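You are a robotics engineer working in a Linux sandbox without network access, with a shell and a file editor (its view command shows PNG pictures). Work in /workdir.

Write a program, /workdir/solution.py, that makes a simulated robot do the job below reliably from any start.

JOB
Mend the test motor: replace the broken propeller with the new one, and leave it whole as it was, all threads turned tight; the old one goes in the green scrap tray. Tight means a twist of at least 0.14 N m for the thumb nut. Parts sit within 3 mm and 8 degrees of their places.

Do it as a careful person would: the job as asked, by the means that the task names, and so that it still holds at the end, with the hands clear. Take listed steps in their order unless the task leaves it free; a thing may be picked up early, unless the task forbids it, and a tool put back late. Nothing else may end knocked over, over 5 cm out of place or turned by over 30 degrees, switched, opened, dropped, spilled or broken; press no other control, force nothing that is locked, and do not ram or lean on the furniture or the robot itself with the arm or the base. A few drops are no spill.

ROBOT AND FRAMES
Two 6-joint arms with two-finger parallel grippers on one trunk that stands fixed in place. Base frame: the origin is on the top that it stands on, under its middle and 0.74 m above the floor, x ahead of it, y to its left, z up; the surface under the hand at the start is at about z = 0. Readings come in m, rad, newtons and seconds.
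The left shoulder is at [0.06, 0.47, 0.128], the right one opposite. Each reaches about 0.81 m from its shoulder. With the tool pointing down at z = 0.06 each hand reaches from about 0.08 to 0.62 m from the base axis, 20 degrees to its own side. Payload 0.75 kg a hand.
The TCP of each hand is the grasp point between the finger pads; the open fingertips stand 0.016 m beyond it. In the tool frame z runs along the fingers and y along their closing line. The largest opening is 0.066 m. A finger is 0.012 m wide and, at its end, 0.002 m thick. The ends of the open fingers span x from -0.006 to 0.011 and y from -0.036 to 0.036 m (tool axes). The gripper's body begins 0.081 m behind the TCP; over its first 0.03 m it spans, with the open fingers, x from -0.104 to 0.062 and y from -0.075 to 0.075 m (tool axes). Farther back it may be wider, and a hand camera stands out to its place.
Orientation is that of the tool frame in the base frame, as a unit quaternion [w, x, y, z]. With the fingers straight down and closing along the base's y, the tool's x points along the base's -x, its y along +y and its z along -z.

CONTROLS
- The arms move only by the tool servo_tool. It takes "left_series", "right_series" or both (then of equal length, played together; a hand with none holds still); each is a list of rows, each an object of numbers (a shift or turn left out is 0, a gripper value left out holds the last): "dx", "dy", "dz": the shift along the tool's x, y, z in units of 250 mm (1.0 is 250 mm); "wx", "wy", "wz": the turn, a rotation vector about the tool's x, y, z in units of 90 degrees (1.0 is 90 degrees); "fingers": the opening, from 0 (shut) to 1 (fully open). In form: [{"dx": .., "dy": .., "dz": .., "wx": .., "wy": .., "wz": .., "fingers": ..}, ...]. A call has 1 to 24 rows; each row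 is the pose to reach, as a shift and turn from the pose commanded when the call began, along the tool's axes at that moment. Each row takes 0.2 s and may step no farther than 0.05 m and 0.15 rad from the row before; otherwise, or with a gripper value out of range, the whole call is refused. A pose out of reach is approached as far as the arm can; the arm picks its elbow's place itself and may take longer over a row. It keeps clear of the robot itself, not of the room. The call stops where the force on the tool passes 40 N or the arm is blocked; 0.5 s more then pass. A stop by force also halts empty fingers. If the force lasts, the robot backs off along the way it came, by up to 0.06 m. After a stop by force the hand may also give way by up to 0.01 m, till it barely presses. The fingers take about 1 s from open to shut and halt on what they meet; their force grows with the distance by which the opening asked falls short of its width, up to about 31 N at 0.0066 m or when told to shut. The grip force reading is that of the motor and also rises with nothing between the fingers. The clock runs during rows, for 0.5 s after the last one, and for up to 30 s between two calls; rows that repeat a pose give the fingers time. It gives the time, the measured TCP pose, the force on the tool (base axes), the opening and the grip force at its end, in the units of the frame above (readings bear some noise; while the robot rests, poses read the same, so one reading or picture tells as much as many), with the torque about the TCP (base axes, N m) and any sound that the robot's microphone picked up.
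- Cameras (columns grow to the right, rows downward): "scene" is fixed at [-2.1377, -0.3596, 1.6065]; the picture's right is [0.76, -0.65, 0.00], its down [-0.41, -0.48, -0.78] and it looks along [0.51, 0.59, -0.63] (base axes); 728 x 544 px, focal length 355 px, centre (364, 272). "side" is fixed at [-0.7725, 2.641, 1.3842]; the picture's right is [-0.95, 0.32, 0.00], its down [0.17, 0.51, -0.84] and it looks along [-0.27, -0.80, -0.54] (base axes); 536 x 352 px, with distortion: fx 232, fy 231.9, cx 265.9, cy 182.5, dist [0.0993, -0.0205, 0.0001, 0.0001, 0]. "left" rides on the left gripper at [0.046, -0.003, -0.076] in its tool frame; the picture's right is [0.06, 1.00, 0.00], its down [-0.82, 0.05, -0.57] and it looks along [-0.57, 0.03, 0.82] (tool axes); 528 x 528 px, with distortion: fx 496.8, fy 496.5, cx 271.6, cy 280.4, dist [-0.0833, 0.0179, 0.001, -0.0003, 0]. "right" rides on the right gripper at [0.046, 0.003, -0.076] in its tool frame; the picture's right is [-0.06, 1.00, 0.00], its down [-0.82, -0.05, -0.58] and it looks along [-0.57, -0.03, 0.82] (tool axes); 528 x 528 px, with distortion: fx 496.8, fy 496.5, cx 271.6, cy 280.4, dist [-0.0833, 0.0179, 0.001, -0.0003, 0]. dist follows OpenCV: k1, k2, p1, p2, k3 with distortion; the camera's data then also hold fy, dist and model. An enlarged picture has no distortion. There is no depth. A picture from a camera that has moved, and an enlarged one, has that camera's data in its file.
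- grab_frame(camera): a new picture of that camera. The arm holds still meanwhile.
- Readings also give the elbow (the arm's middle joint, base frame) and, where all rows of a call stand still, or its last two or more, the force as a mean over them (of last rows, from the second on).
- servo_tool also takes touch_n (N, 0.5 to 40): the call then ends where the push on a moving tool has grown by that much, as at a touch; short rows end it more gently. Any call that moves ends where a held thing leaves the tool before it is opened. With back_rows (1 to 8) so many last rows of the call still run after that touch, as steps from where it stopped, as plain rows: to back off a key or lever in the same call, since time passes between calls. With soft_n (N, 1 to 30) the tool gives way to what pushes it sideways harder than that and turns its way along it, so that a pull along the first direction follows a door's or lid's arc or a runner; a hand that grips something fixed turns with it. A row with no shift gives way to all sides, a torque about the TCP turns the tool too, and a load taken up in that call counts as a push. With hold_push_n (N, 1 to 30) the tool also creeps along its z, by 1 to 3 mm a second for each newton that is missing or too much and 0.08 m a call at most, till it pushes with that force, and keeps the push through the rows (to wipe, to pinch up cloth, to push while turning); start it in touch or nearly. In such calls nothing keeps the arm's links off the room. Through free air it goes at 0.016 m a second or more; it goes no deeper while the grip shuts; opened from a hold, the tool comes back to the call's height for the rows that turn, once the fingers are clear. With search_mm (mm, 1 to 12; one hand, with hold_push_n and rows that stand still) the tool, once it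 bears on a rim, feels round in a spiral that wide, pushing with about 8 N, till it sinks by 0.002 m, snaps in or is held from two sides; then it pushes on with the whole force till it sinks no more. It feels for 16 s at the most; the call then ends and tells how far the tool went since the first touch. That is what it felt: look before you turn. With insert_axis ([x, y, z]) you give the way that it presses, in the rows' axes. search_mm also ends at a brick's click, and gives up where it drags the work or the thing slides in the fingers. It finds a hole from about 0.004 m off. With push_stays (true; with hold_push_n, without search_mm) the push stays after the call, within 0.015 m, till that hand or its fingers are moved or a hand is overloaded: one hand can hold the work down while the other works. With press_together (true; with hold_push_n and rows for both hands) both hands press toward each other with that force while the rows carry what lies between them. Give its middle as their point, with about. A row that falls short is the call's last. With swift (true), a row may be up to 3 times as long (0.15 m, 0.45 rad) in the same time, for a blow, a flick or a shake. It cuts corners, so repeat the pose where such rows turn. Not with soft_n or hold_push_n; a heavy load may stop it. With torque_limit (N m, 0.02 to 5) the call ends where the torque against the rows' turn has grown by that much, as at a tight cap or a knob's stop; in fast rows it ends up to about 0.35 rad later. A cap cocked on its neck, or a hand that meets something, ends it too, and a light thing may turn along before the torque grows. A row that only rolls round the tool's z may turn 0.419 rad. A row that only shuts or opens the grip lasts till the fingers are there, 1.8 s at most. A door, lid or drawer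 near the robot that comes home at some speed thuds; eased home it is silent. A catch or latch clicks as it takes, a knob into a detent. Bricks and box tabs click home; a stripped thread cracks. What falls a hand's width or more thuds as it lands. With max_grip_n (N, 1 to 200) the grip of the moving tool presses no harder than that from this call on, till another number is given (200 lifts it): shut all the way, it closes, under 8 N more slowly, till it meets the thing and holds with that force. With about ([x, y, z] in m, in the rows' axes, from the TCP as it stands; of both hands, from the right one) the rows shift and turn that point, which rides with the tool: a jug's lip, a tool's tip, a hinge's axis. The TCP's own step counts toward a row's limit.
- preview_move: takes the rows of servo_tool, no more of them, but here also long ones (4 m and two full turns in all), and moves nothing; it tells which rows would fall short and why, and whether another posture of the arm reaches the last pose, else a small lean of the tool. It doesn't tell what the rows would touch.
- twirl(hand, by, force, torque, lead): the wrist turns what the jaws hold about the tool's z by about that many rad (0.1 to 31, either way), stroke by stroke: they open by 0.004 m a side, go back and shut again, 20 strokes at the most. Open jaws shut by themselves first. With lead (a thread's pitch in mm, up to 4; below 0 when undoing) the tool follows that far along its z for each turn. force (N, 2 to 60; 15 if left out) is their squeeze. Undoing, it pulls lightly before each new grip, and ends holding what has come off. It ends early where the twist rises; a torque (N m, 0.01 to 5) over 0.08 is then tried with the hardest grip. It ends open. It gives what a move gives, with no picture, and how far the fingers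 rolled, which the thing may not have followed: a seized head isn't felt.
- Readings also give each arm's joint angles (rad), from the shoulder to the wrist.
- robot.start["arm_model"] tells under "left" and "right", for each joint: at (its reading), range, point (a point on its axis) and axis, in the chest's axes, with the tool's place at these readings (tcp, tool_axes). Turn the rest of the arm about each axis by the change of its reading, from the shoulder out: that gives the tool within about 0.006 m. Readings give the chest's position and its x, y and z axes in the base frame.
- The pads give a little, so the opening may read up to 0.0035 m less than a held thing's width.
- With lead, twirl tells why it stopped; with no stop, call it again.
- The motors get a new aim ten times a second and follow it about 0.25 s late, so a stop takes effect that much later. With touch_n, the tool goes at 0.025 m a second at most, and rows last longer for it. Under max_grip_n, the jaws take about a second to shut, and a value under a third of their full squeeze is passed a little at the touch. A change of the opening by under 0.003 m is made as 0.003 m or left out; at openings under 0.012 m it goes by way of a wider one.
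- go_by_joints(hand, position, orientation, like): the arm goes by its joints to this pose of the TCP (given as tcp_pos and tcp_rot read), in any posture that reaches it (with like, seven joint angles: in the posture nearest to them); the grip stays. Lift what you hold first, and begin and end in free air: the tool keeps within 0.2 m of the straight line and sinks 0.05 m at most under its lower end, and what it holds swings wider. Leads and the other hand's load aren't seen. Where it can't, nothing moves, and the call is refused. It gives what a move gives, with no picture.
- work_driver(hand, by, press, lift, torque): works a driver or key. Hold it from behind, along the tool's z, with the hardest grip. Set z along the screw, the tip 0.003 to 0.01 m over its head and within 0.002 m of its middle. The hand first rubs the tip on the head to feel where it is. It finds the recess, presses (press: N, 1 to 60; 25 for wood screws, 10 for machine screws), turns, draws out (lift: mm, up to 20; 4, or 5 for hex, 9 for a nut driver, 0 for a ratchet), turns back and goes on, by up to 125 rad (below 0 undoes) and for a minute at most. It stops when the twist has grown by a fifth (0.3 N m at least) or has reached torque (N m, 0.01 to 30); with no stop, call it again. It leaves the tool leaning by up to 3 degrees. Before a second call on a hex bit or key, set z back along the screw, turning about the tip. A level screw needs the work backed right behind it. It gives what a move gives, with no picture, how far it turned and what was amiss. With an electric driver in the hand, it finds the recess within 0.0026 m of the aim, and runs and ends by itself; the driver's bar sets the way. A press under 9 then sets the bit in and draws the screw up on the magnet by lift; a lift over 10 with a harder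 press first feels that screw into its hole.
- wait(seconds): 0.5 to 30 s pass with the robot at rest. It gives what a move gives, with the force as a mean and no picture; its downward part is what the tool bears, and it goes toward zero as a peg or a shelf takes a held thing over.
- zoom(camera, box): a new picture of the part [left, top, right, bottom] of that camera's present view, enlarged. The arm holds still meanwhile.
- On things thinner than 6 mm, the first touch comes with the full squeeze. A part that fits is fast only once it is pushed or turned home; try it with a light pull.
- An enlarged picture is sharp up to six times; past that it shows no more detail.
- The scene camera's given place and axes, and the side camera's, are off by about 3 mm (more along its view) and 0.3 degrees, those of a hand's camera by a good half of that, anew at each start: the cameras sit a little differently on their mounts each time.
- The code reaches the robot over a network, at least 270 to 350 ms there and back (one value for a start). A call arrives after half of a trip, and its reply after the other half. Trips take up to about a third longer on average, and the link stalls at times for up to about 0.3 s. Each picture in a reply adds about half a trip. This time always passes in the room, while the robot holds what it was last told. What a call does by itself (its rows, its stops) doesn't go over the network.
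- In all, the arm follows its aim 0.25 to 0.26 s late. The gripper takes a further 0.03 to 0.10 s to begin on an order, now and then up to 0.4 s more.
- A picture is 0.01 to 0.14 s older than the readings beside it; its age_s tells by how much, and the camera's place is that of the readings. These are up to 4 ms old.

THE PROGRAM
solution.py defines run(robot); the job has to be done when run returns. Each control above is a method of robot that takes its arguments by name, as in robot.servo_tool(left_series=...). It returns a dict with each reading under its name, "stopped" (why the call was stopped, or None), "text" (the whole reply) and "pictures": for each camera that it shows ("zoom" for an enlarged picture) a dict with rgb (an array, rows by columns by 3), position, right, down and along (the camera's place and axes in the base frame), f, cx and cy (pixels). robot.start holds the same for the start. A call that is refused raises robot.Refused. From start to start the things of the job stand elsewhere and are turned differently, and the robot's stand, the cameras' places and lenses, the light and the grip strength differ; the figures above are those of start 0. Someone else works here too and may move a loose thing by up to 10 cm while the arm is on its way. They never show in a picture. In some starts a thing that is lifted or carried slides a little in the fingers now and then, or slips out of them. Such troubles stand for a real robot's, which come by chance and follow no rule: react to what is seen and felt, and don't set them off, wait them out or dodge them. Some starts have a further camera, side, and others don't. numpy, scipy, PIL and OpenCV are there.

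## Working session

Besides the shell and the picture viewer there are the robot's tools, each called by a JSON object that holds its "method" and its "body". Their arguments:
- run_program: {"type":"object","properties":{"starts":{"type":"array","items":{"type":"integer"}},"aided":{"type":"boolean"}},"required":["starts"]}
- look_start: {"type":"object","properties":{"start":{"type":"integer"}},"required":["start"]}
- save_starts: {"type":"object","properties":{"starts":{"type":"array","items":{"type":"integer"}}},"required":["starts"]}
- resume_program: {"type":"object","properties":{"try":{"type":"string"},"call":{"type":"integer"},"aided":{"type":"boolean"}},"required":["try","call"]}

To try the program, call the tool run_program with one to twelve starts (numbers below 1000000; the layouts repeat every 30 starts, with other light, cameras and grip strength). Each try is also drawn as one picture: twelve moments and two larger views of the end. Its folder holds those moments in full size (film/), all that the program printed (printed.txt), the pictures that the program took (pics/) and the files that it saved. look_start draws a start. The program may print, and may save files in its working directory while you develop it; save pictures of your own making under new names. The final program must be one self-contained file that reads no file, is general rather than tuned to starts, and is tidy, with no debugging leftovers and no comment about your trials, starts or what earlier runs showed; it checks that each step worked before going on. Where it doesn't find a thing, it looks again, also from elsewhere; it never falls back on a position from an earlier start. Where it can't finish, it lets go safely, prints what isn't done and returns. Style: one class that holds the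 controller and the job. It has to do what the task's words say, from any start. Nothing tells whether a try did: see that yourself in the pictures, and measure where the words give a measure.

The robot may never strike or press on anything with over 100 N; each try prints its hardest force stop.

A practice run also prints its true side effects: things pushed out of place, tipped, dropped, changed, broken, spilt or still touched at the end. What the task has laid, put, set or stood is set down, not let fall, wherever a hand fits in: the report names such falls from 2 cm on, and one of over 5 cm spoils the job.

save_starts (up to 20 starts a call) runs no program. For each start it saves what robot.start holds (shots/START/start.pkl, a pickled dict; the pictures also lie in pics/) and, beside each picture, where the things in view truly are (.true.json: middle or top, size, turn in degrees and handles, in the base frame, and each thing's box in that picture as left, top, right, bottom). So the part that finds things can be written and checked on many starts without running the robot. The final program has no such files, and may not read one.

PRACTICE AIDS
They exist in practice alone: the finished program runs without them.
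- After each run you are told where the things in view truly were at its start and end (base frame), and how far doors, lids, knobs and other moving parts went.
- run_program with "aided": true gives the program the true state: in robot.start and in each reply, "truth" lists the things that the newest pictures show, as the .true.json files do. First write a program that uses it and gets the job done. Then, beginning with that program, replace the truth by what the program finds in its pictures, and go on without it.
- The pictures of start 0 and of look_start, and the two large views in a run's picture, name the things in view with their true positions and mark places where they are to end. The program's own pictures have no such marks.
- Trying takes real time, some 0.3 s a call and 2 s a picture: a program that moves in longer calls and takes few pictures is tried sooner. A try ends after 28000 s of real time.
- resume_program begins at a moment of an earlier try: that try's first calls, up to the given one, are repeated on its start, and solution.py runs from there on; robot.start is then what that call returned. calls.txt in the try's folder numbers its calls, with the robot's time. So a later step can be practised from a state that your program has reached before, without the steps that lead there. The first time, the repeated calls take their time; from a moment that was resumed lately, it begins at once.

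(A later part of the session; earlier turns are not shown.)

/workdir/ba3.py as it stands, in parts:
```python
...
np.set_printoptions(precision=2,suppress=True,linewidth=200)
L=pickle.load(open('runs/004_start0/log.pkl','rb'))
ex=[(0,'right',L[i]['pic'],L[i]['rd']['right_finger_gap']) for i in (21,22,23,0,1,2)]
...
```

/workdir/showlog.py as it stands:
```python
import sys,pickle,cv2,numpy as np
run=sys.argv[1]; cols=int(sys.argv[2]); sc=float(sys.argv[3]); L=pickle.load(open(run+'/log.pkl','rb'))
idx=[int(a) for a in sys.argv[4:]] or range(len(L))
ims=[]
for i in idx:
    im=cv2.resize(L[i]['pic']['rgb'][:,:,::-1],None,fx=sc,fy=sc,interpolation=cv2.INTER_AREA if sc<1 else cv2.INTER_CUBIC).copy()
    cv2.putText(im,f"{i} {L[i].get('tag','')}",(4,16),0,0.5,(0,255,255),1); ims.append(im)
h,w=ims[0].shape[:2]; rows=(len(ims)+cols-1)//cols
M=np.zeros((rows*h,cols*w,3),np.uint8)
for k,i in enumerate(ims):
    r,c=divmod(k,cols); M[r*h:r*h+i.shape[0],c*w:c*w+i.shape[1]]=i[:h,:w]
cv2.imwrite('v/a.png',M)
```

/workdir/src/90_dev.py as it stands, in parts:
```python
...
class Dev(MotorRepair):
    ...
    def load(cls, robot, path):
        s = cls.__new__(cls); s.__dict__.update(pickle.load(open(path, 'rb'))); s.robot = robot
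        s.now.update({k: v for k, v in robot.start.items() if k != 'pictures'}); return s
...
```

```bash
cd /workdir; python3 showlog.py runs/017_start0 6 0.5; cat runs/017_start0/printed.txt | cut -c1-220 | head -120
```

```text
#127 [200] servo r3  p=[-78.9   0.3 193.8] r=[ 0.2 -0.7 -0.9] F=[4.6, 8.0, 1.3] Tz=0.04 gap=24.7 gf=31.6 j7=1.037 
#128 [203] servo r10  p=[-194.3   18.7   34.4] r=[ 0.1 -0.5 -0. ] F=[0.7, 1.3, 0.5] Tz=0.02 gap=24.7 gf=30.8 j7=1.257 
#129 look 0
#130 [206] servo r8 {'touch_n': 6} p=[-193.4   21.9   17.9] r=[ 0.3 -0.6 -0. ] F=[0.1, 1.4, 0.9] Tz=0.0 gap=24.7 gf=31.6 j7=1.257 stopped in row 7 (right hand): the force on the tool changed by as much as was asked; the 
   TRUTH thumb nut [0.196, -0.021, 0.022] yaw -110.0 tilt 1 [0.016, 0.029]
#131 [207] servo r2  p=[-193.6   20.8   17.8] r=[ 0.1 -0.5 -0. ] F=[-0.3, -2.3, -0.4] Tz=0.0 gap=43.7 gf=0.0 j7=1.257 
#132 look 1
   TRUTH thumb nut [0.197, -0.018, 0.006] yaw -110.0 tilt 0 [0.0, 0.012]
#133 [210] servo r5  p=[-192.7   19.3   58.6] r=[-0.5  0.3  0.1] F=[-0.1, 0.2, -2.9] Tz=-0.05 gap=43.7 gf=0.0 j7=1.244 
#134 look 2
#135 [212] servo r5  p=[-194.3   21.4  190.5] r=[ 0.1 -0.2 -0.1] F=[1.0, -0.6, -2.2] Tz=0.07 gap=43.7 gf=0.1 j7=1.257 
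#136 look 3
#137 [215] servo r8  p=[  1.2   3.6 173.5] r=[ 0.2  0.6 -0.4] F=[-6.4, -7.5, -2.9] Tz=-0.09 gap=43.7 gf=0.0 j7=0.901 
#138 look 4
   track 68 72 [-0.11 -0.21 -0.46  0.05 -0.1   0.05]
#139 [217] servo r3  p=[  1.9   0.2 151.5] r=[0.3 0.2 0.7] F=[7.1, 9.3, 2.3] Tz=-0.04 gap=46.8 gf=0.1 j7=0.88 
#140 [218] servo r2  p=[  3.4  -0.6 147. ] r=[-0.1 -0.3 -0.2] F=[4.5, 6.5, 2.1] Tz=0.05 gap=46.8 gf=0.0 j7=0.894 
#141 [220] servo r2  p=[  3.1   0.4 143.8] r=[ 0.2 -0.1 -0.2] F=[4.8, 5.7, 2.7] Tz=-0.09 gap=46.8 gf=0.0 j7=0.894 
#142 [221] servo r2  p=[  2.7   0.7 143.9] r=[ 0.4 -0.1  0.1] F=[3.2, 4.1, 0.4] Tz=-0.02 gap=24.7 gf=31.2 j7=0.89 
#143 look 5
   track 85 87 [ 0.26 -0.41 -0.21 -0.    0.26  0.27]
#144 [224] servo r8  p=[  1.5  -1.  189.4] r=[ 0.8 -0.2  0.5] F=[-5.7, -7.9, -3.5] Tz=-0.04 gap=24.7 gf=31.3 j7=0.888 
#145 look 6
   track 55 60 [-0.22  0.71  0.23  0.   -0.19 -0.42]
   TRUTH prop washer [0.389, -0.041, 0.174] yaw -153.0 tilt 1 [0.171, 0.178]
   TRUTH broken propeller [0.39, -0.033, 0.119] yaw -89.0 tilt 0 [0.113, 0.125]
#146 [227] servo r3  p=[-80.8   1.7 191.9] r=[ 0.1 -0.5  0.1] F=[5.2, 8.5, 2.2] Tz=0.08 gap=24.7 gf=30.9 j7=1.023 
#147 [229] servo r8  p=[-149.1   10.3   35.9] r=[-0.   0.1 -0.7] F=[0.2, 0.5, 2.3] Tz=-0.06 gap=24.7 gf=30.9 j7=1.164 
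#148 look 7
#149 [232] servo r8 {'touch_n': 6} p=[-147.9   13.3   18. ] r=[ 0.4 -0.  -0.6] F=[1.4, 2.4, 0.0] Tz=-0.02 gap=24.2 gf=30.9 j7=1.162 stopped in row 7 (right hand): the force on the tool changed by as much as was asked; th
   TRUTH prop washer [0.237, -0.029, 0.02] yaw -137.0 tilt 0 [0.017, 0.024]
#150 [234] servo r2  p=[-148.4   12.2   18.1] r=[ 0.1  0.1 -0.6] F=[-0.4, -1.4, -0.3] Tz=0.0 gap=44.4 gf=0.1 j7=1.162 
#151 look 8
   TRUTH prop washer [0.238, -0.027, 0.004] yaw -137.0 tilt 0 [0.0, 0.007]
#152 [236] servo r5  p=[-148.8   10.1   57.9] r=[-0.7  0.3 -0.3] F=[0.4, 0.1, -2.3] Tz=-0.03 gap=44.4 gf=0.1 j7=1.159 
#153 look 9
#154 [238] servo r5  p=[-149.4   11.5  189.9] r=[ 0.2 -0.5  0.3] F=[0.1, -0.3, -2.0] Tz=-0.03 gap=44.4 gf=0.1 j7=1.154 
#155 look 10
MARK i call 155
#156 [241] servo r5  p=[-29.7  -1.2 191.3] r=[ 0.2  0.6 -0.3] F=[-5.7, -8.7, -3.1] Tz=-0.1 gap=44.4 gf=0.1 j7=0.939 
#157 look 11
   track 104 105 [ 0.76 -0.64  0.27  0.04  0.31  0.43]
#158 [245] servo r14  p=[ -2.1   1.2 179.7] r=[ -0.2   0.  -89.3] F=[-3.6, -4.3, -1.0] Tz=0.07 gap=44.4 gf=0.1 j7=2.464 
#159 look 12
   track 61 61 [-0.74  0.7  -0.31 -0.15 -0.05 -0.03]
#160 [248] servo r4  p=[  1.6  -1.5 139.1] r=[ -0.1   0.2 -90.4] F=[6.7, 9.6, 1.9] Tz=0.06 gap=44.4 gf=0.0 j7=2.47 
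#161 look 13
   track 45 46 [ 0.08 -0.82 -0.16  0.08  0.04  0.01]
#162 [250] servo r2  p=[  0.2  -2.6 136. ] r=[ -0.2   0.5 -90.3] F=[5.8, 8.4, 1.0] Tz=-0.09 gap=44.4 gf=0.1 j7=2.47 
#163 [251] servo r2  p=[  0.3  -2.9 135.1] r=[ -0.2   0.5 -90.3] F=[1.5, 3.3, -0.1] Tz=-0.09 gap=44.4 gf=0.0 j7=2.47 
#164 [252] servo r2  p=[  0.6  -2.8 135.3] r=[  0.    0.5 -89.9] F=[3.3, 4.8, 1.8] Tz=-0.07 gap=44.4 gf=0.0 j7=2.463 
#165 [253] servo r2  p=[ -0.1  -1.8 131.5] r=[ -0.    0.9 -89.9] F=[4.0, 5.6, 0.1] Tz=0.03 gap=44.4 gf=0.1 j7=2.463 
#166 look 14
   track 39 41 [-0.08  0.05 -0.22  0.   -0.01 -0.  ]
#167 [256] servo r2  p=[ -0.1  -2.  131.7] r=[ -0.    0.9 -89.9] F=[4.0, 6.7, 1.4] Tz=0.04 gap=22.1 gf=30.6 j7=2.463 
#168 look 15
   track 38 38 [-0.   -0.3  -0.08  0.16  0.01 -0.04]
MARK j call 168
#169 [259] servo r10  p=[ -1.8  -4.  188.4] r=[  0.5   0.9 -89.6] F=[-5.1, -8.0, -3.2] Tz=0.08 gap=22.1 gf=30.8 j7=2.461 
#170 look 16
   track 42 90 [-0.73 -5.01  2.05  2.08 -0.18 -0.02]
   TRUTH drive plate [0.39, -0.04, 0.111] yaw -89.0 tilt 0 [0.108, 0.113]
   TRUTH broken propeller [0.389, -0.035, 0.176] yaw -89.0 tilt 0 [0.169, 0.183]
MARK k call 170
#171 [261] servo r3  p=[-79.2   3.7 190.3] r=[  0.8  -0.4 -89.6] F=[4.5, 7.9, 1.5] Tz=0.04 gap=22.1 gf=30.7 j7=2.594 
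#172 look 17
#173 [265] servo r14  p=[-166.    73.6  169.9] r=[-0.6  0.1 -0.6] F=[-2.3, -9.1, -2.9] Tz=-0.07 gap=22.1 gf=31.5 j7=1.25 
#174 [268] servo r6  p=[-163.4  110.4   38.6] r=[ 0.6 -0.2 -0.1] F=[0.9, 0.2, 1.3] Tz=0.09 gap=22.1 gf=30.9 j7=1.255 
#175 look 18
#176 [271] servo r8 {'touch_n': 6} p=[-163.6  109.1   17.7] r=[-0.1 -0.1 -0. ] F=[-2.4, -5.5, -0.6] Tz=0.01 gap=22.1 gf=30.8 j7=1.255 stopped in row 8 (right hand): the force on the tool changed by as much as was asked; 
#177 [273] servo r2  p=[-163.4  109.5   17.7] r=[-0.  -0.2 -0. ] F=[-0.1, 0.3, 0.3] Tz=0.05 gap=43.9 gf=0.0 j7=1.255 
#178 look 19
   TRUTH broken propeller [0.218, 0.071, 0.006] yaw 1.0 tilt 0 [0.0, 0.012]
#179 [275] servo r5  p=[-164.9  107.4   56.6] r=[-1.3  0.4  0.1] F=[0.0, 0.7, -2.9] Tz=0.01 gap=43.9 gf=0.0 j7=1.255 
#180 look 20
#181 [278] servo r5  p=[-165.    76.5  169.1] r=[0.5 0.3 0.3] F=[-0.5, 1.1, -1.9] Tz=-0.06 gap=43.9 gf=0.0 j7=1.23 
#182 look 21
#183 [281] servo r10  p=[-168.3 -199.   206.2] r=[ 1.7 -0.9 -0.3] F=[2.2, 2.4, 1.3] Tz=-0.07 gap=66.0 gf=0.1 j7=0.948 
#184 look 22
MARK l call 184
#185 [284] servo l9  p=[-114.7  103.   232.3] r=[ 0.7  0.2 -0.2] F=[-2.2, 6.5, -4.0] Tz=-0.06 gap=66.0 gf=0.1 j7=1.096 
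#186 look 23
False
39 43
#187 [287] servo l4  p=[-162.1  106.   164.3] r=[-0.1 -0.1 -0.2] F=[2.4, -5.7, 0.3] Tz=-0.05 gap=66.0 gf=0.1 j7=1.246 
#188 look 24
   track 59 66 [ 1.32 -3.03 -1.91  0.73  0.02  0.32]
#189 [290] servo l4  p=[-166.   106.1   71.4] r=[ 0.1 -0.3  0.1] F=[-0.3, 0.2, 1.7] Tz=-0.04 gap=66.0 gf=0.0 j7=1.255 
#190 look 25
#191 [292] servo l7  p=[-125.3  227.3  193.8] r=[-0.2  0.7 -0.1] F=[0.2, -0.4, -2.0] Tz=0.03 gap=66.0 gf=0.0 j7=0.997 
#192 look 26
   TRUTH green scrap tray [0.35, 0.19, 0.018] yaw -90.0 tilt 0 [0.0, 0.035]
#193 [295] servo l4  p=[-124.3  230.   290.8] r=[0.1 0.3 0.1] F=[-2.3, 3.1, -2.7] Tz=-0.06 gap=66.0 gf=0.1 j7=1.002 
#194 look 27
MARK m call 194
```

View /workdir/v/a.png

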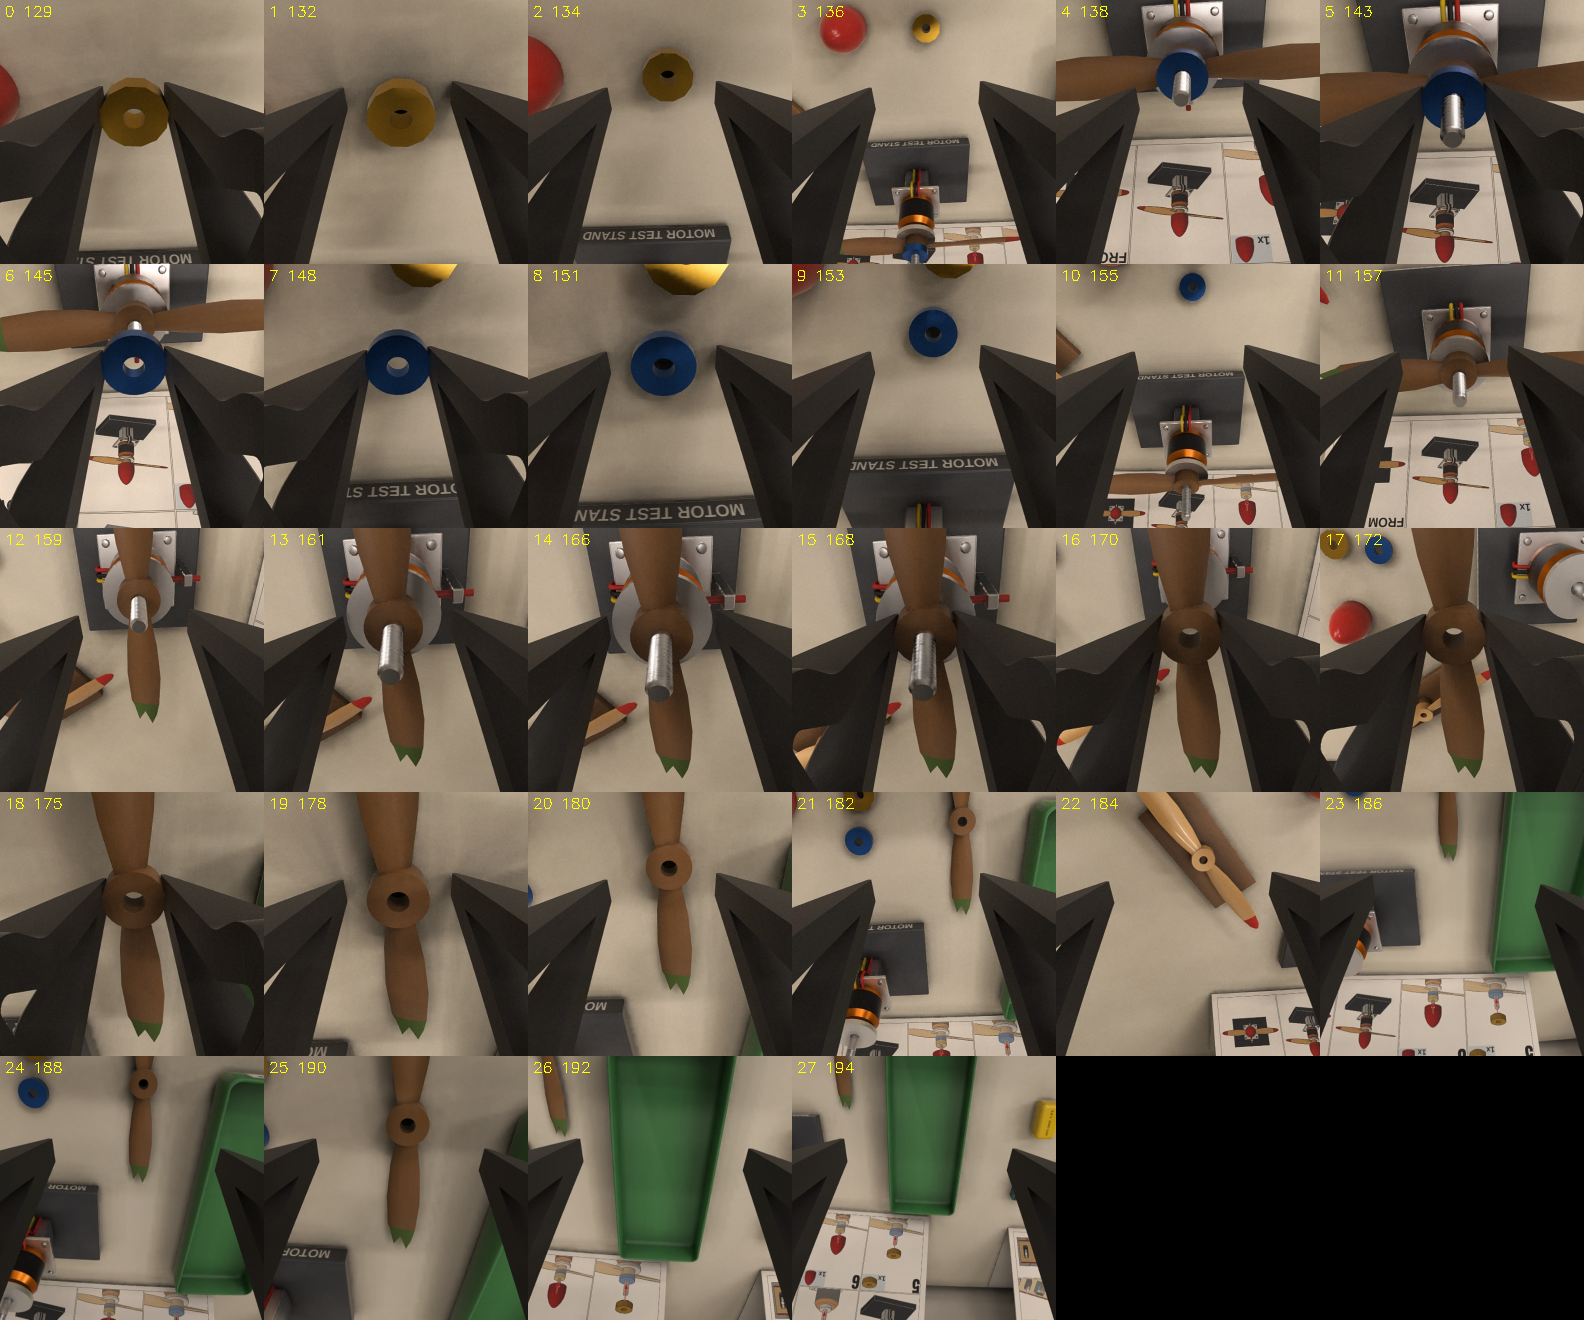

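```bash
cd /workdir; cat shots/0/pics/*scene.true.json | python3 -c "
import json,sys
d=json.load(sys.stdin)
print(type(d))
for t in (d if isinstance(d,list) else d.get('things',d)): print(t)
"
```

```text
<class 'dict'>
{'name': 'drive plate', 'centre': [0.39, -0.04, 0.111], 'size': [0.042, 0.04, 0.005], 'yaw': -90.0, 'tilt': 0, 'foot_top_z': [0.108, 0.113]}
{'name': 'new propeller', 'centre': [0.262, -0.224, 0.03], 'size': [0.229, 0.023, 0.012], 'yaw': 34.0, 'tilt': 0, 'foot_top_z': [0.024, 0.036], 'box': [627, 287, 639, 311]}
{'name': 'spinner cone', 'centre': [0.39, -0.04, 0.154], 'size': [0.042, 0.042, 0.052], 'yaw': -90.0, 'tilt': 0, 'foot_top_z': [0.129, 0.18], 'box': [613, 259, 622, 267]}
{'name': 'broken propeller', 'centre': [0.39, -0.033, 0.119], 'size': [0.216, 0.023, 0.012], 'yaw': -90.0, 'tilt': 0, 'foot_top_z': [0.113, 0.125], 'box': [599, 259, 632, 274]}
{'name': 'scrap', 'top': [0.35, 0.19, 0.004], 'size': [0.104, 0.274], 'yaw': -90.0}
{'name': 'peg block', 'centre': [0.262, -0.224, 0.016], 'size': [0.14, 0.06, 0.032], 'yaw': 34.0, 'tilt': 0, 'foot_top_z': [0.0, 0.032], 'box': [622, 293, 639, 310]}
{'name': 'green scrap tray', 'centre': [0.35, 0.19, 0.018], 'size': [0.11, 0.28, 0.035], 'yaw': -90.0, 'tilt': 0, 'foot_top_z': [0.0, 0.035], 'box': [557, 253, 590, 278]}
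{'name': 'motor test stand', 'centre': [0.39, -0.04, 0.079], 'size': [0.14, 0.11, 0.157], 'yaw': -90.0, 'tilt': 0, 'foot_top_z': [0.0, 0.157], 'box': [595, 268, 623, 288]}
{'name': 'receiver pack', 'centre': [0.32, 0.36, 0.015], 'size': [0.029, 0.052, 0.029], 'yaw': -86.0, 'tilt': 0, 'foot_top_z': [0.0, 0.029]}
{'name': 'leaflet', 'centre': [0.609, -0.009, 0.133], 'size': [0.42, 0.193, 0.265], 'yaw': -92.0, 'tilt': 0, 'foot_top_z': [0.0, 0.265], 'box': [583, 225, 669, 285]}
{'name': 'radio receiver', 'centre': [0.44, 0.36, 0.01], 'size': [0.03, 0.046, 0.02], 'yaw': -93.0, 'tilt': 0, 'foot_top_z': [0.0, 0.02]}
```

```bash
cd /workdir; cat > crop.py <<'E'
import sys,pickle,cv2,numpy as np
# usage: crop.py half scale cols run:idx:u:v ...
half,sc,cols=int(sys.argv[1]),float(sys.argv[2]),int(sys.argv[3]); ims=[]; C={}
for a in sys.argv[4:]:
    run,i,u,v=a.split(':'); import glob
    if run not in C: C[run]=pickle.load(open(glob.glob(f'runs/{run}*')[0]+'/log.pkl','rb'))
    im=np.pad(C[run][int(i)]['pic']['rgb'][:,:,::-1],((half,half),(half,half),(0,0))); u=int(u);v=int(v)
    im=cv2.resize(im[v:v+2*half,u:u+2*half],None,fx=sc,fy=sc,interpolation=cv2.INTER_CUBIC)
    im=np.clip(255*(im/255.)**0.7,0,255).astype(np.uint8)
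    cv2.putText(im,a,(4,16),0,0.5,(0,255,255),1); ims.append(im)
while len(ims)%cols: ims.append(ims[0]*0)
cv2.imwrite('v/a.png',np.vstack([np.hstack(ims[k:k+cols]) for k in range(0,len(ims),cols)]))
E
python3 crop.py 95 2.1 4 017:0:268:225 017:1:273:225 017:2:280:150 017:3:268:60 017:6:268:200 017:7:268:200 017:8:272:200 017:9:282:135 017:16:270:215 017:19:270:215 017:20:280:150 017:22:295:135
```

```text
(no output)
```

View /workdir/v/a.png

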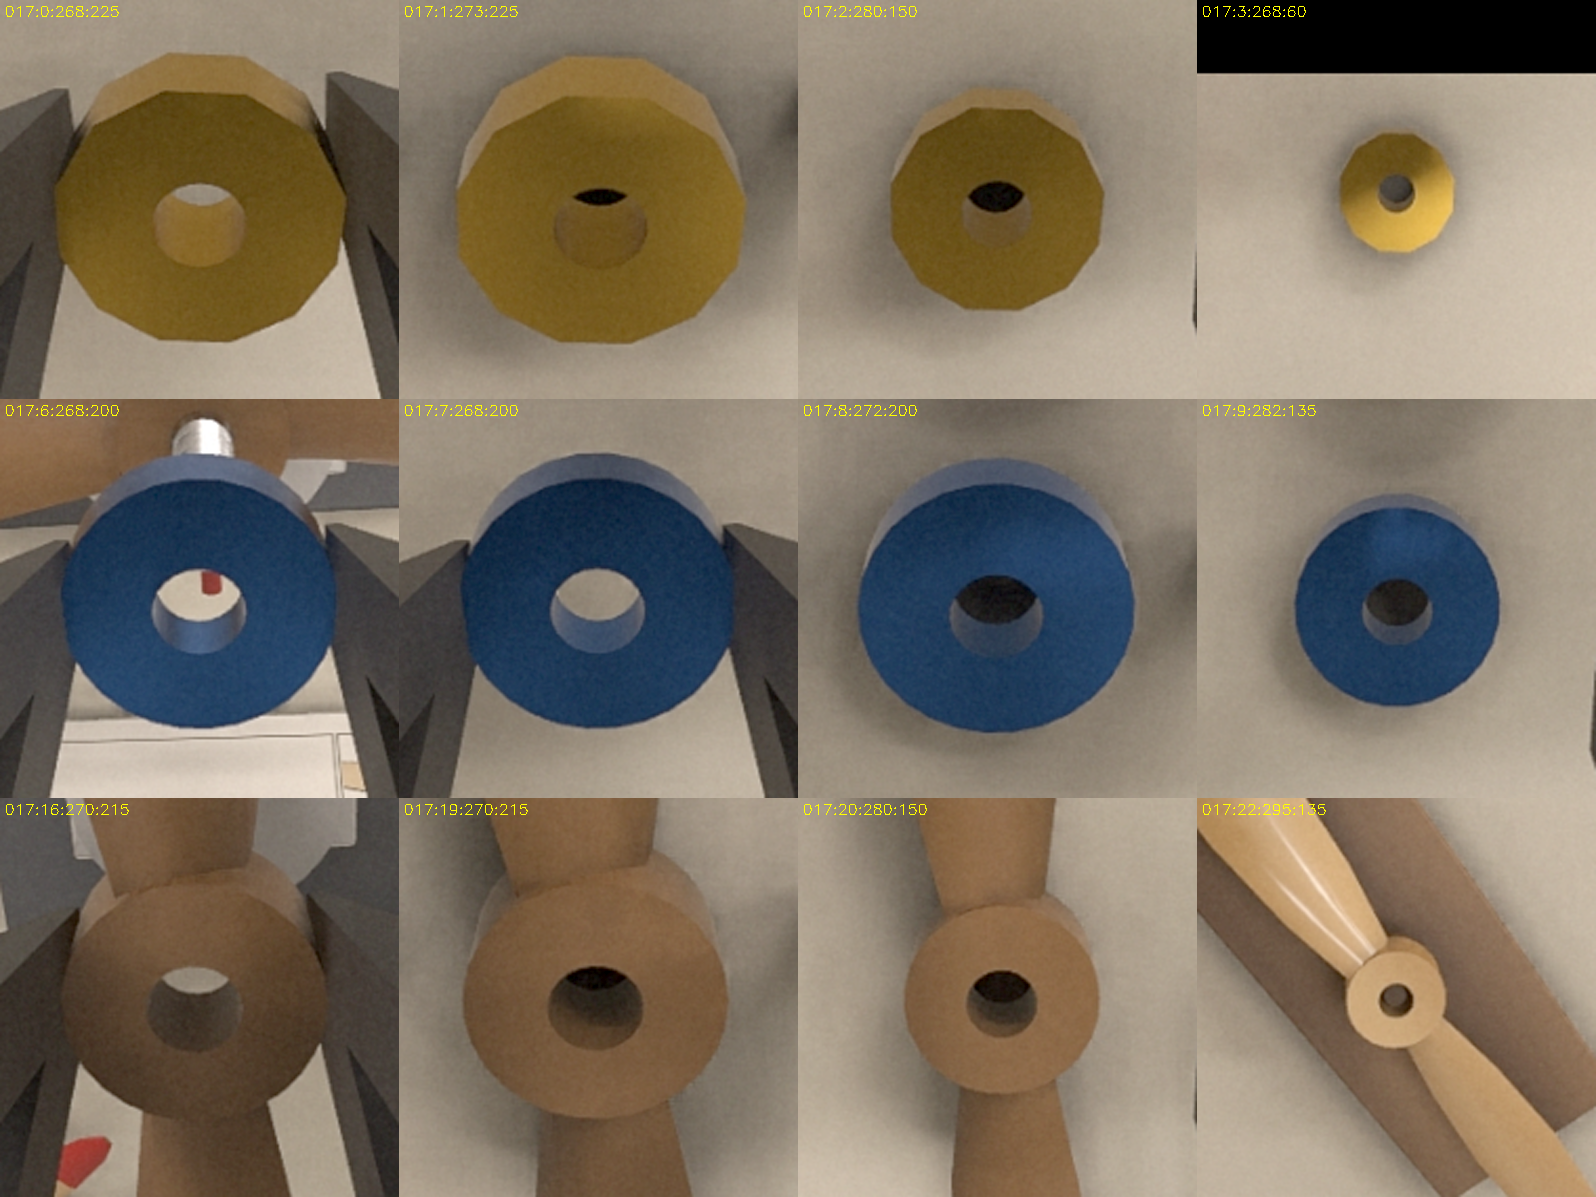

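```bash
cd /workdir; cat vis.py; cat mont.py; python3 - <<'E'
import cv2,numpy as np
ims=[cv2.resize(cv2.imread(f'shots/{s}/pics/'+[f for f in __import__('os').listdir(f'shots/{s}/pics') if f.endswith('right.png')][0]),None,fx=.5,fy=.5,interpolation=cv2.INTER_AREA) for s in range(30)]
for k,i in enumerate(ims): cv2.putText(i,str(k),(4,16),0,0.5,(0,255,255),1)
cv2.imwrite('v/a.png',np.vstack([np.hstack(ims[k:k+6]) for k in range(0,30,6)]))
E
```

```text
import numpy as np, cv2
from scipy.spatial.transform import Rotation as Rot
def rv(w): return Rot.from_rotvec(w).as_matrix()
def ortho(M):
    u,_,vt=np.linalg.svd(M); return u@vt
def cam_pose(pic): return np.array(pic['position'],float), ortho(np.array([pic['right'],pic['down'],pic['along']],float).T)
def proj_c(pic,X):
    z=np.maximum(X[...,2],1e-3); x=X[...,0]/z; y=X[...,1]/z
    if 'dist' in pic:
        k1,k2,p1,p2,k3=pic['dist']; r2=np.minimum(x*x+y*y,1.5); g=1+r2*(k1+r2*(k2+r2*k3))
        x,y=x*g+2*p1*x*y+p2*(r2+2*x*x),y*g+p1*(r2+2*y*y)+2*p2*x*y
    return np.stack([pic['f']*x+pic['cx'],pic.get('fy',pic['f'])*y+pic['cy']],-1)-0.5
def proj(pic,pose,X): return proj_c(pic,(np.asarray(X)-pose[0])@pose[1])
def rays(pic,uv):
    K=np.array([[pic['f'],0,pic['cx']],[0,pic.get('fy',pic['f']),pic['cy']],[0,0,1.]])
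    xy=cv2.undistortPoints(np.asarray(uv,float).reshape(-1,1,2)+0.5,K,np.array(pic.get('dist',np.zeros(5)),float)).reshape(-1,2)
    return np.c_[xy,np.ones(len(xy))]

GEO=dict(bx=.055,by=.07,hb=.018,h0=0.0,bc=.002,mw=.028,m0=.060,m1=.064,rb=.021,b0=.072,b1=.096,b2=.102,rt=.017,rd=.021,d0=.108,d1=.113,c0=.129,
         cr0=.021,cr1=.0208,cr2=.0195,cr3=.016,cr4=.0105,cr5=.004)
CONE_Z=np.array([.129,.140,.152,.164,.174,.180])
def channels(pic):
    if 'ch' not in pic:
        im=cv2.GaussianBlur(pic['rgb'].astype(np.float32),(0,0),0.7)
        grey=im.mean(2); s=im.sum(2)+30
        pic['ch']=np.dstack([grey/ np.percentile(grey,80)*160, (im[...,0]-im[...,2])/ np.percentile(grey,80)*160, (im[...,0]-im[...,1])/np.percentile(grey,80)*160])
    return pic['ch']
def ring(r,z,n=32):
    a=np.arange(n)*2*np.pi/n; return np.c_[r*np.cos(a),r*np.sin(a),np.full(n,z)]
def stand_edges(c,g,cone=True):
    """c camera place in stand frame. rows: X, tangent, way to the bright side, channel, layer"""
    out=[]
    def add(X,T,N,ch,layer):
        n=len(X); out.append(np.c_[X,np.broadcast_to(T,(n,3)),np.broadcast_to(N,(n,3)),np.full(n,ch),np.full(n,layer)])
    up=np.array([0,0,1.])
    for k in range(4):
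        n=np.array([[1,0,0],[0,1,0],[-1,0,0],[0,-1,0]][k],float); t=np.cross(up,n)
        for (hn,ht,z0,z1,ch,sign,layer,m) in (((g['bx'],g['by'])[k%2],(g['by'],g['bx'])[k%2],g['h0'],g['hb'],g['bc'],1,0,28),(g['mw'],g['mw'],g['m0'],g['m1'],0.0008,-1,1,14)):
            low=c@n>hn; graze=(c@n-hn)/(c[2]-z1)
            if layer==0 and -0.02<graze<0.45: layer=-1
            e=np.array([hn-ch,(z0+ch) if low else (z1-ch)]); v=e-np.array([c@n,c[2]]); v/=np.linalg.norm(v); w=np.array([-v[1],v[0]]); 
            if w[0]<0: w=-w
            e=e+ch*w
            s=np.linspace(-1,1,m)*(ht-0.004)
            add(e[0]*n+e[1]*up+s[:,None]*t,t,sign*(w[0]*n+w[1]*up),0,layer)
    a0=np.arctan2(c[1],c[0]); d=np.hypot(c[0],c[1])
    half=np.arccos(min(0.99,g['rb']/d))*0.85
    a=a0+np.linspace(-half,half,16); rad=np.c_[np.cos(a),np.sin(a),0*a]; tan=np.c_[-np.sin(a),np.cos(a),0*a]
    add(rad*g['rb']+up*g['b0'],tan,-up,1,2)
    add(rad*g['rb']+up*g['b1'],tan,up,1,2)
    add(rad*g['rd']+up*g['d0'],tan,-up,1,3)
    if cone:
        cr=np.array([g[f'cr{i}'] for i in range(6)]); cz=CONE_Z.copy(); cz[0]=g['c0']
        add(rad*cr[0]+up*cz[0],tan,up,2,5)
        from scipy.interpolate import CubicSpline
        sp=CubicSpline(cz,cr); z=np.linspace(cz[0]+.002,cz[-1]-.002,24); r=sp(z); dr=sp(z,1)
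        co=(r+dr*(c[2]-z))/d
        for sg in(-1,1):
            a=a0+sg*np.arccos(np.clip(co,-1,1)); rad=np.c_[np.cos(a),np.sin(a),0*a]
            N=rad-dr[:,None]*up; X=rad*r[:,None]+z[:,None]*up; T=np.cross(N,X-c); T/=np.linalg.norm(T,axis=1)[:,None]
            add(X,T,-N,2,np.where(np.abs(co)<0.98,5,-1))
    return np.vstack(out)
def hull_mask(mask,uv,val,grow):
    h=cv2.convexHull(np.clip(np.round(uv),-5000,5000).astype(np.int32))
    cv2.fillConvexPoly(mask,h,val)
    if grow>0: cv2.polylines(mask,[h],True,val,int(2*grow+1))
def box(hx,hy,z0,z1): return np.array([[a*hx,b*hy,z] for a in(-1,1) for b in(-1,1) for z in(z0,z1)])
def finger_polys(gap):
    P=[]
    for s in(-1,1):
        P.append(np.array([[.0065,s*(gap/2),.0165],[-.0065,s*gap/2,.0165],[-.013,s*gap/2,-.06],[.0065,s*(gap/2+.003),.0165],[.020,s*(gap/2+.022),-.03],[0,s*(gap/2+.05),-.06],[.02,s*(gap/2+.08),-.03]]))
    return P
def cover(pic,pose,g,gap,mount,cone=True,prop=True,grow=3):
    mask=np.zeros(pic['rgb'].shape[:2],np.uint8); P=lambda X:proj(pic,pose,X); k=pic['f']/497
    hull_mask(mask,P(box(g['mw'],g['mw'],g['m0'],g['m1'])),1,grow*k)
    hull_mask(mask,P(box(.016,.016,g['hb'],g['m0'])),1,grow*k)
    hull_mask(mask,P(np.vstack([ring(g['rb'],g['m1']),ring(g['rb'],g['b1'])])),2,grow*k)
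    hull_mask(mask,P(np.vstack([ring(g['rd'],g['d0']),ring(g['rd'],g['d1'])])),3,grow*k)
    hull_mask(mask,P(box(.008,.008,.05,.072)+[-.026,0,0]),4,grow*k)
    hull_mask(mask,P(box(.008,.005,.06,.09)+[.034,0,0]),2,grow*k)
    if prop: hull_mask(mask,P(box(.012,.115,.114,.124)),4,grow*k)
    if cone: hull_mask(mask,P(np.vstack([ring(g[f'cr{i}'],CONE_Z[i]) for i in range(6)])),5,grow*k)
    for F in finger_polys(gap): hull_mask(mask,proj(pic,mount,F),9,8*k)
    return mask
def normals(pic,pose,E):
    uv=proj(pic,pose,E[:,:3]); t=proj(pic,pose,E[:,:3]+1e-4*E[:,3:6])-uv; t/=np.linalg.norm(t,axis=1)[:,None]+1e-12
    n=np.c_[-t[:,1],t[:,0]]; b=proj(pic,pose,E[:,:3]+1e-4*E[:,6:9])-uv
    return uv,t,n*np.where((n*b).sum(1)<0,-1,1)[:,None]
def search(pic,uv,t,n,ch,reach,floor=2.0):
    C=channels(pic); s=np.arange(-reach-1.5,reach+1.6,0.5)
    prof=0
    for o in(-2,-1,0,1,2):
        xy=(uv[:,None]+o*t[:,None]+s[None,:,None]*n[:,None]).astype(np.float32)
        prof=prof+cv2.remap(C,xy[...,0],xy[...,1],cv2.INTER_LINEAR,borderMode=cv2.BORDER_REPLICATE)[np.arange(len(uv)),:,ch.astype(int)]/5
    G=prof[:,2:]-prof[:,:-2]; s=s[1:-1]
    W=G*np.exp(-0.5*(s/reach)**2)
    peak=np.zeros_like(G,bool); peak[:,1:-1]=(G[:,1:-1]>=G[:,:-2])&(G[:,1:-1]>G[:,2:])
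    i=np.argmax(np.where(peak,W,-1),1).clip(1,len(s)-2); r=np.arange(len(uv))
    a,b,c=G[r,i-1],G[r,i],G[r,i+1]; den=a-2*b+c
    off=s[i]+0.25*np.where(den<-1e-6,(a-c)/np.minimum(den,-1e-6),0).clip(-2,2)
    return off,np.where(peak[r,i]&(b>floor),b,0)
def visible(pic,uv,layer,mask,m=4):
    h,w=mask.shape; ok=(uv[:,0]>m)&(uv[:,0]<w-m)&(uv[:,1]>m)&(uv[:,1]<h-m)&(layer>=0)
    u=np.clip(np.round(uv).astype(int),0,[w-1,h-1])
    return ok&(mask[u[:,1],u[:,0]]<=layer)
def moved(pose,d,pivot):
    R=rv(d[3:]); return (R@(pose[0]-pivot)+pivot+d[:3],R@pose[1])
def fit_stand(pic,pose,g,gap,mount,reaches=(14,8,4,3,2.5),**kw):
    pivot=np.array([0,0,.08]); k=pic['f']/497
    for reach in reaches:
        E=stand_edges(pose[0],g,kw.get('cone',True)); mask=cover(pic,pose,g,gap,mount,**kw)
        uv,t,n=normals(pic,pose,E); vis=visible(pic,uv,E[:,10],mask)
        off,st=search(pic,uv,t,n,E[:,9],reach*k); ok=vis&(st>0)
        X=E[ok,:3]; tgt=(uv+off[:,None]*n)[ok]; nn=n[ok]; w0=np.minimum(st[ok]/10,1)
        for it in range(5):
            f=lambda P:((proj(pic,P,X)-tgt)*nn).sum(1)
            r=f(pose); J=np.array([(f(moved(pose,d,pivot))-r)/1e-5 for d in np.eye(6)*1e-5]).T
            w=w0/(1+(r/(max(0.4,reach/5)*k))**2)
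            H=J.T@(w[:,None]*J)+np.diag([1e4]*3+[1e2]*3)
            pose=moved(pose,-np.linalg.solve(H,J.T@(w*r)),pivot)
    return pose,dict(ok=ok,vis=vis,tgt=tgt,n=nn,r=r,w=w,uv=uv,H=H,mask=mask,E=E)
def draw_fit(pic,info,sc=2):
    im=cv2.resize(pic['rgb'][:,:,::-1],None,fx=sc,fy=sc,interpolation=cv2.INTER_CUBIC)
    good=np.zeros(len(info['uv']),bool); good[np.where(info['ok'])[0][np.abs(info['r'])<1]]=True
    for u,v,gd in zip(info['uv'],info['vis'],good):
        if v: cv2.circle(im,tuple(np.round((u+.5)*sc-.5).astype(int)),1,(0,255,0) if gd else (255,0,255),-1)
    for c in cv2.findContours((info['mask']==9).astype(np.uint8),cv2.RETR_LIST,cv2.CHAIN_APPROX_SIMPLE)[0]: cv2.polylines(im,[(c*sc).astype(np.int32)],True,(255,255,0),1)
    return im
def tile(ims,cols,out='v/a.png'):
    h=max(i.shape[0] for i in ims); w=max(i.shape[1] for i in ims); rows=(len(ims)+cols-1)//cols
    M=np.zeros((rows*h,cols*w,3),np.uint8)
    for k,i in enumerate(ims):
        r,c=divmod(k,cols); M[r*h:r*h+i.shape[0],c*w:c*w+i.shape[1]]=i
    cv2.imwrite(out,M)
MOUNT=(np.array([0.046,0.003,-0.0755]),ortho(np.array([[-.0598,.9982,0],[-.8175,-.049,-.574],[-.573,-.0343,.819]]).T))
def nominal_mount(hand):
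    s=1 if hand=='right' else -1
    return (np.array([0.0464,s*0.0028,-0.0755]),ortho(np.array([[-.0598*s,.9982,0],[-.8167,-.0489*s,-.575],[-.5739,-.0344*s,.8182]]).T))
FING=np.array([[[x,s*y,z] for x,y,z in ((.0085,.033,.016),(-.002,.033,.016),(-.002,.033,.016),(-.008,.033,-.02),(.008,.035,.016),(.008,.050,-.004))] for s in(-1,1)]).reshape(6,2,3)
def finger_edges(gap,F):
    out=[]
    for k,(a,b) in enumerate(F):
        s=-1 if k<3 else 1; t=np.linspace(*[(.15,.85,8),(.08,.8,14),(.08,.6,14)][k%3])[:,None]; n=len(t)
        N=[0,-s,0] if k%3<2 else [1,0,1]
        out.append(np.c_[a+t*(b-a)+[0,s*(gap-.066)/2,0],np.tile((b-a)/np.linalg.norm(b-a),(n,1)),np.tile(N,(n,1)),np.zeros(n),np.full(n,9)])
    return np.vstack(out)
def fit_mount(pic,mount0,gap,f,reaches=(14,8,4,2.5)):
    E=finger_edges(gap,f); d=np.zeros(6); piv=np.zeros(3); prior=np.diag([0.3**2/.0015**2]*3+[.3**2/.002**2]*3)
    for reach in reaches:
        uv,t,n=normals(pic,moved(mount0,d,mount0[0]),E); off,st=search(pic,uv,t,n,E[:,9],reach); ok=(st>0)&visible(pic,uv,E[:,10],np.zeros((528,528)))
        X=E[ok,:3]; tgt=(uv+off[:,None]*n)[ok]; nn=n[ok]; w0=np.minimum(st[ok]/15,1)
        for it in range(5):
            fn=lambda d:((proj(pic,moved(mount0,d,mount0[0]),X)-tgt)*nn).sum(1)
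            r=fn(d); J=np.array([(fn(d+e)-r)/1e-5 for e in np.eye(6)*1e-5]).T; w=w0/(1+(r/max(.4,reach/4))**2)
            H=J.T@(w[:,None]*J)+prior; d=d-np.linalg.solve(H,J.T@(w*r)+prior@d)
    return d,dict(ok=ok,vis=ok,tgt=tgt,n=nn,r=r,w=w,uv=uv,H=H,mask=np.zeros((528,528)),E=E)
import sys,cv2,numpy as np
def mont(files,out,cols=3,scale=1.0):
    ims=[cv2.imread(f) for f in files]
    h=max(i.shape[0] for i in ims); w=max(i.shape[1] for i in ims)
    rows=(len(ims)+cols-1)//cols
    M=np.zeros((rows*h,cols*w,3),np.uint8)
    for k,i in enumerate(ims):
        r,c=divmod(k,cols); M[r*h:r*h+i.shape[0],c*w:c*w+i.shape[1]]=i
    if scale!=1: M=cv2.resize(M,None,fx=scale,fy=scale,interpolation=cv2.INTER_AREA if scale<1 else cv2.INTER_CUBIC)
    cv2.imwrite(out,M)
if __name__=='__main__':
    mont(sys.argv[4:],sys.argv[1],int(sys.argv[2]),float(sys.argv[3]))
```

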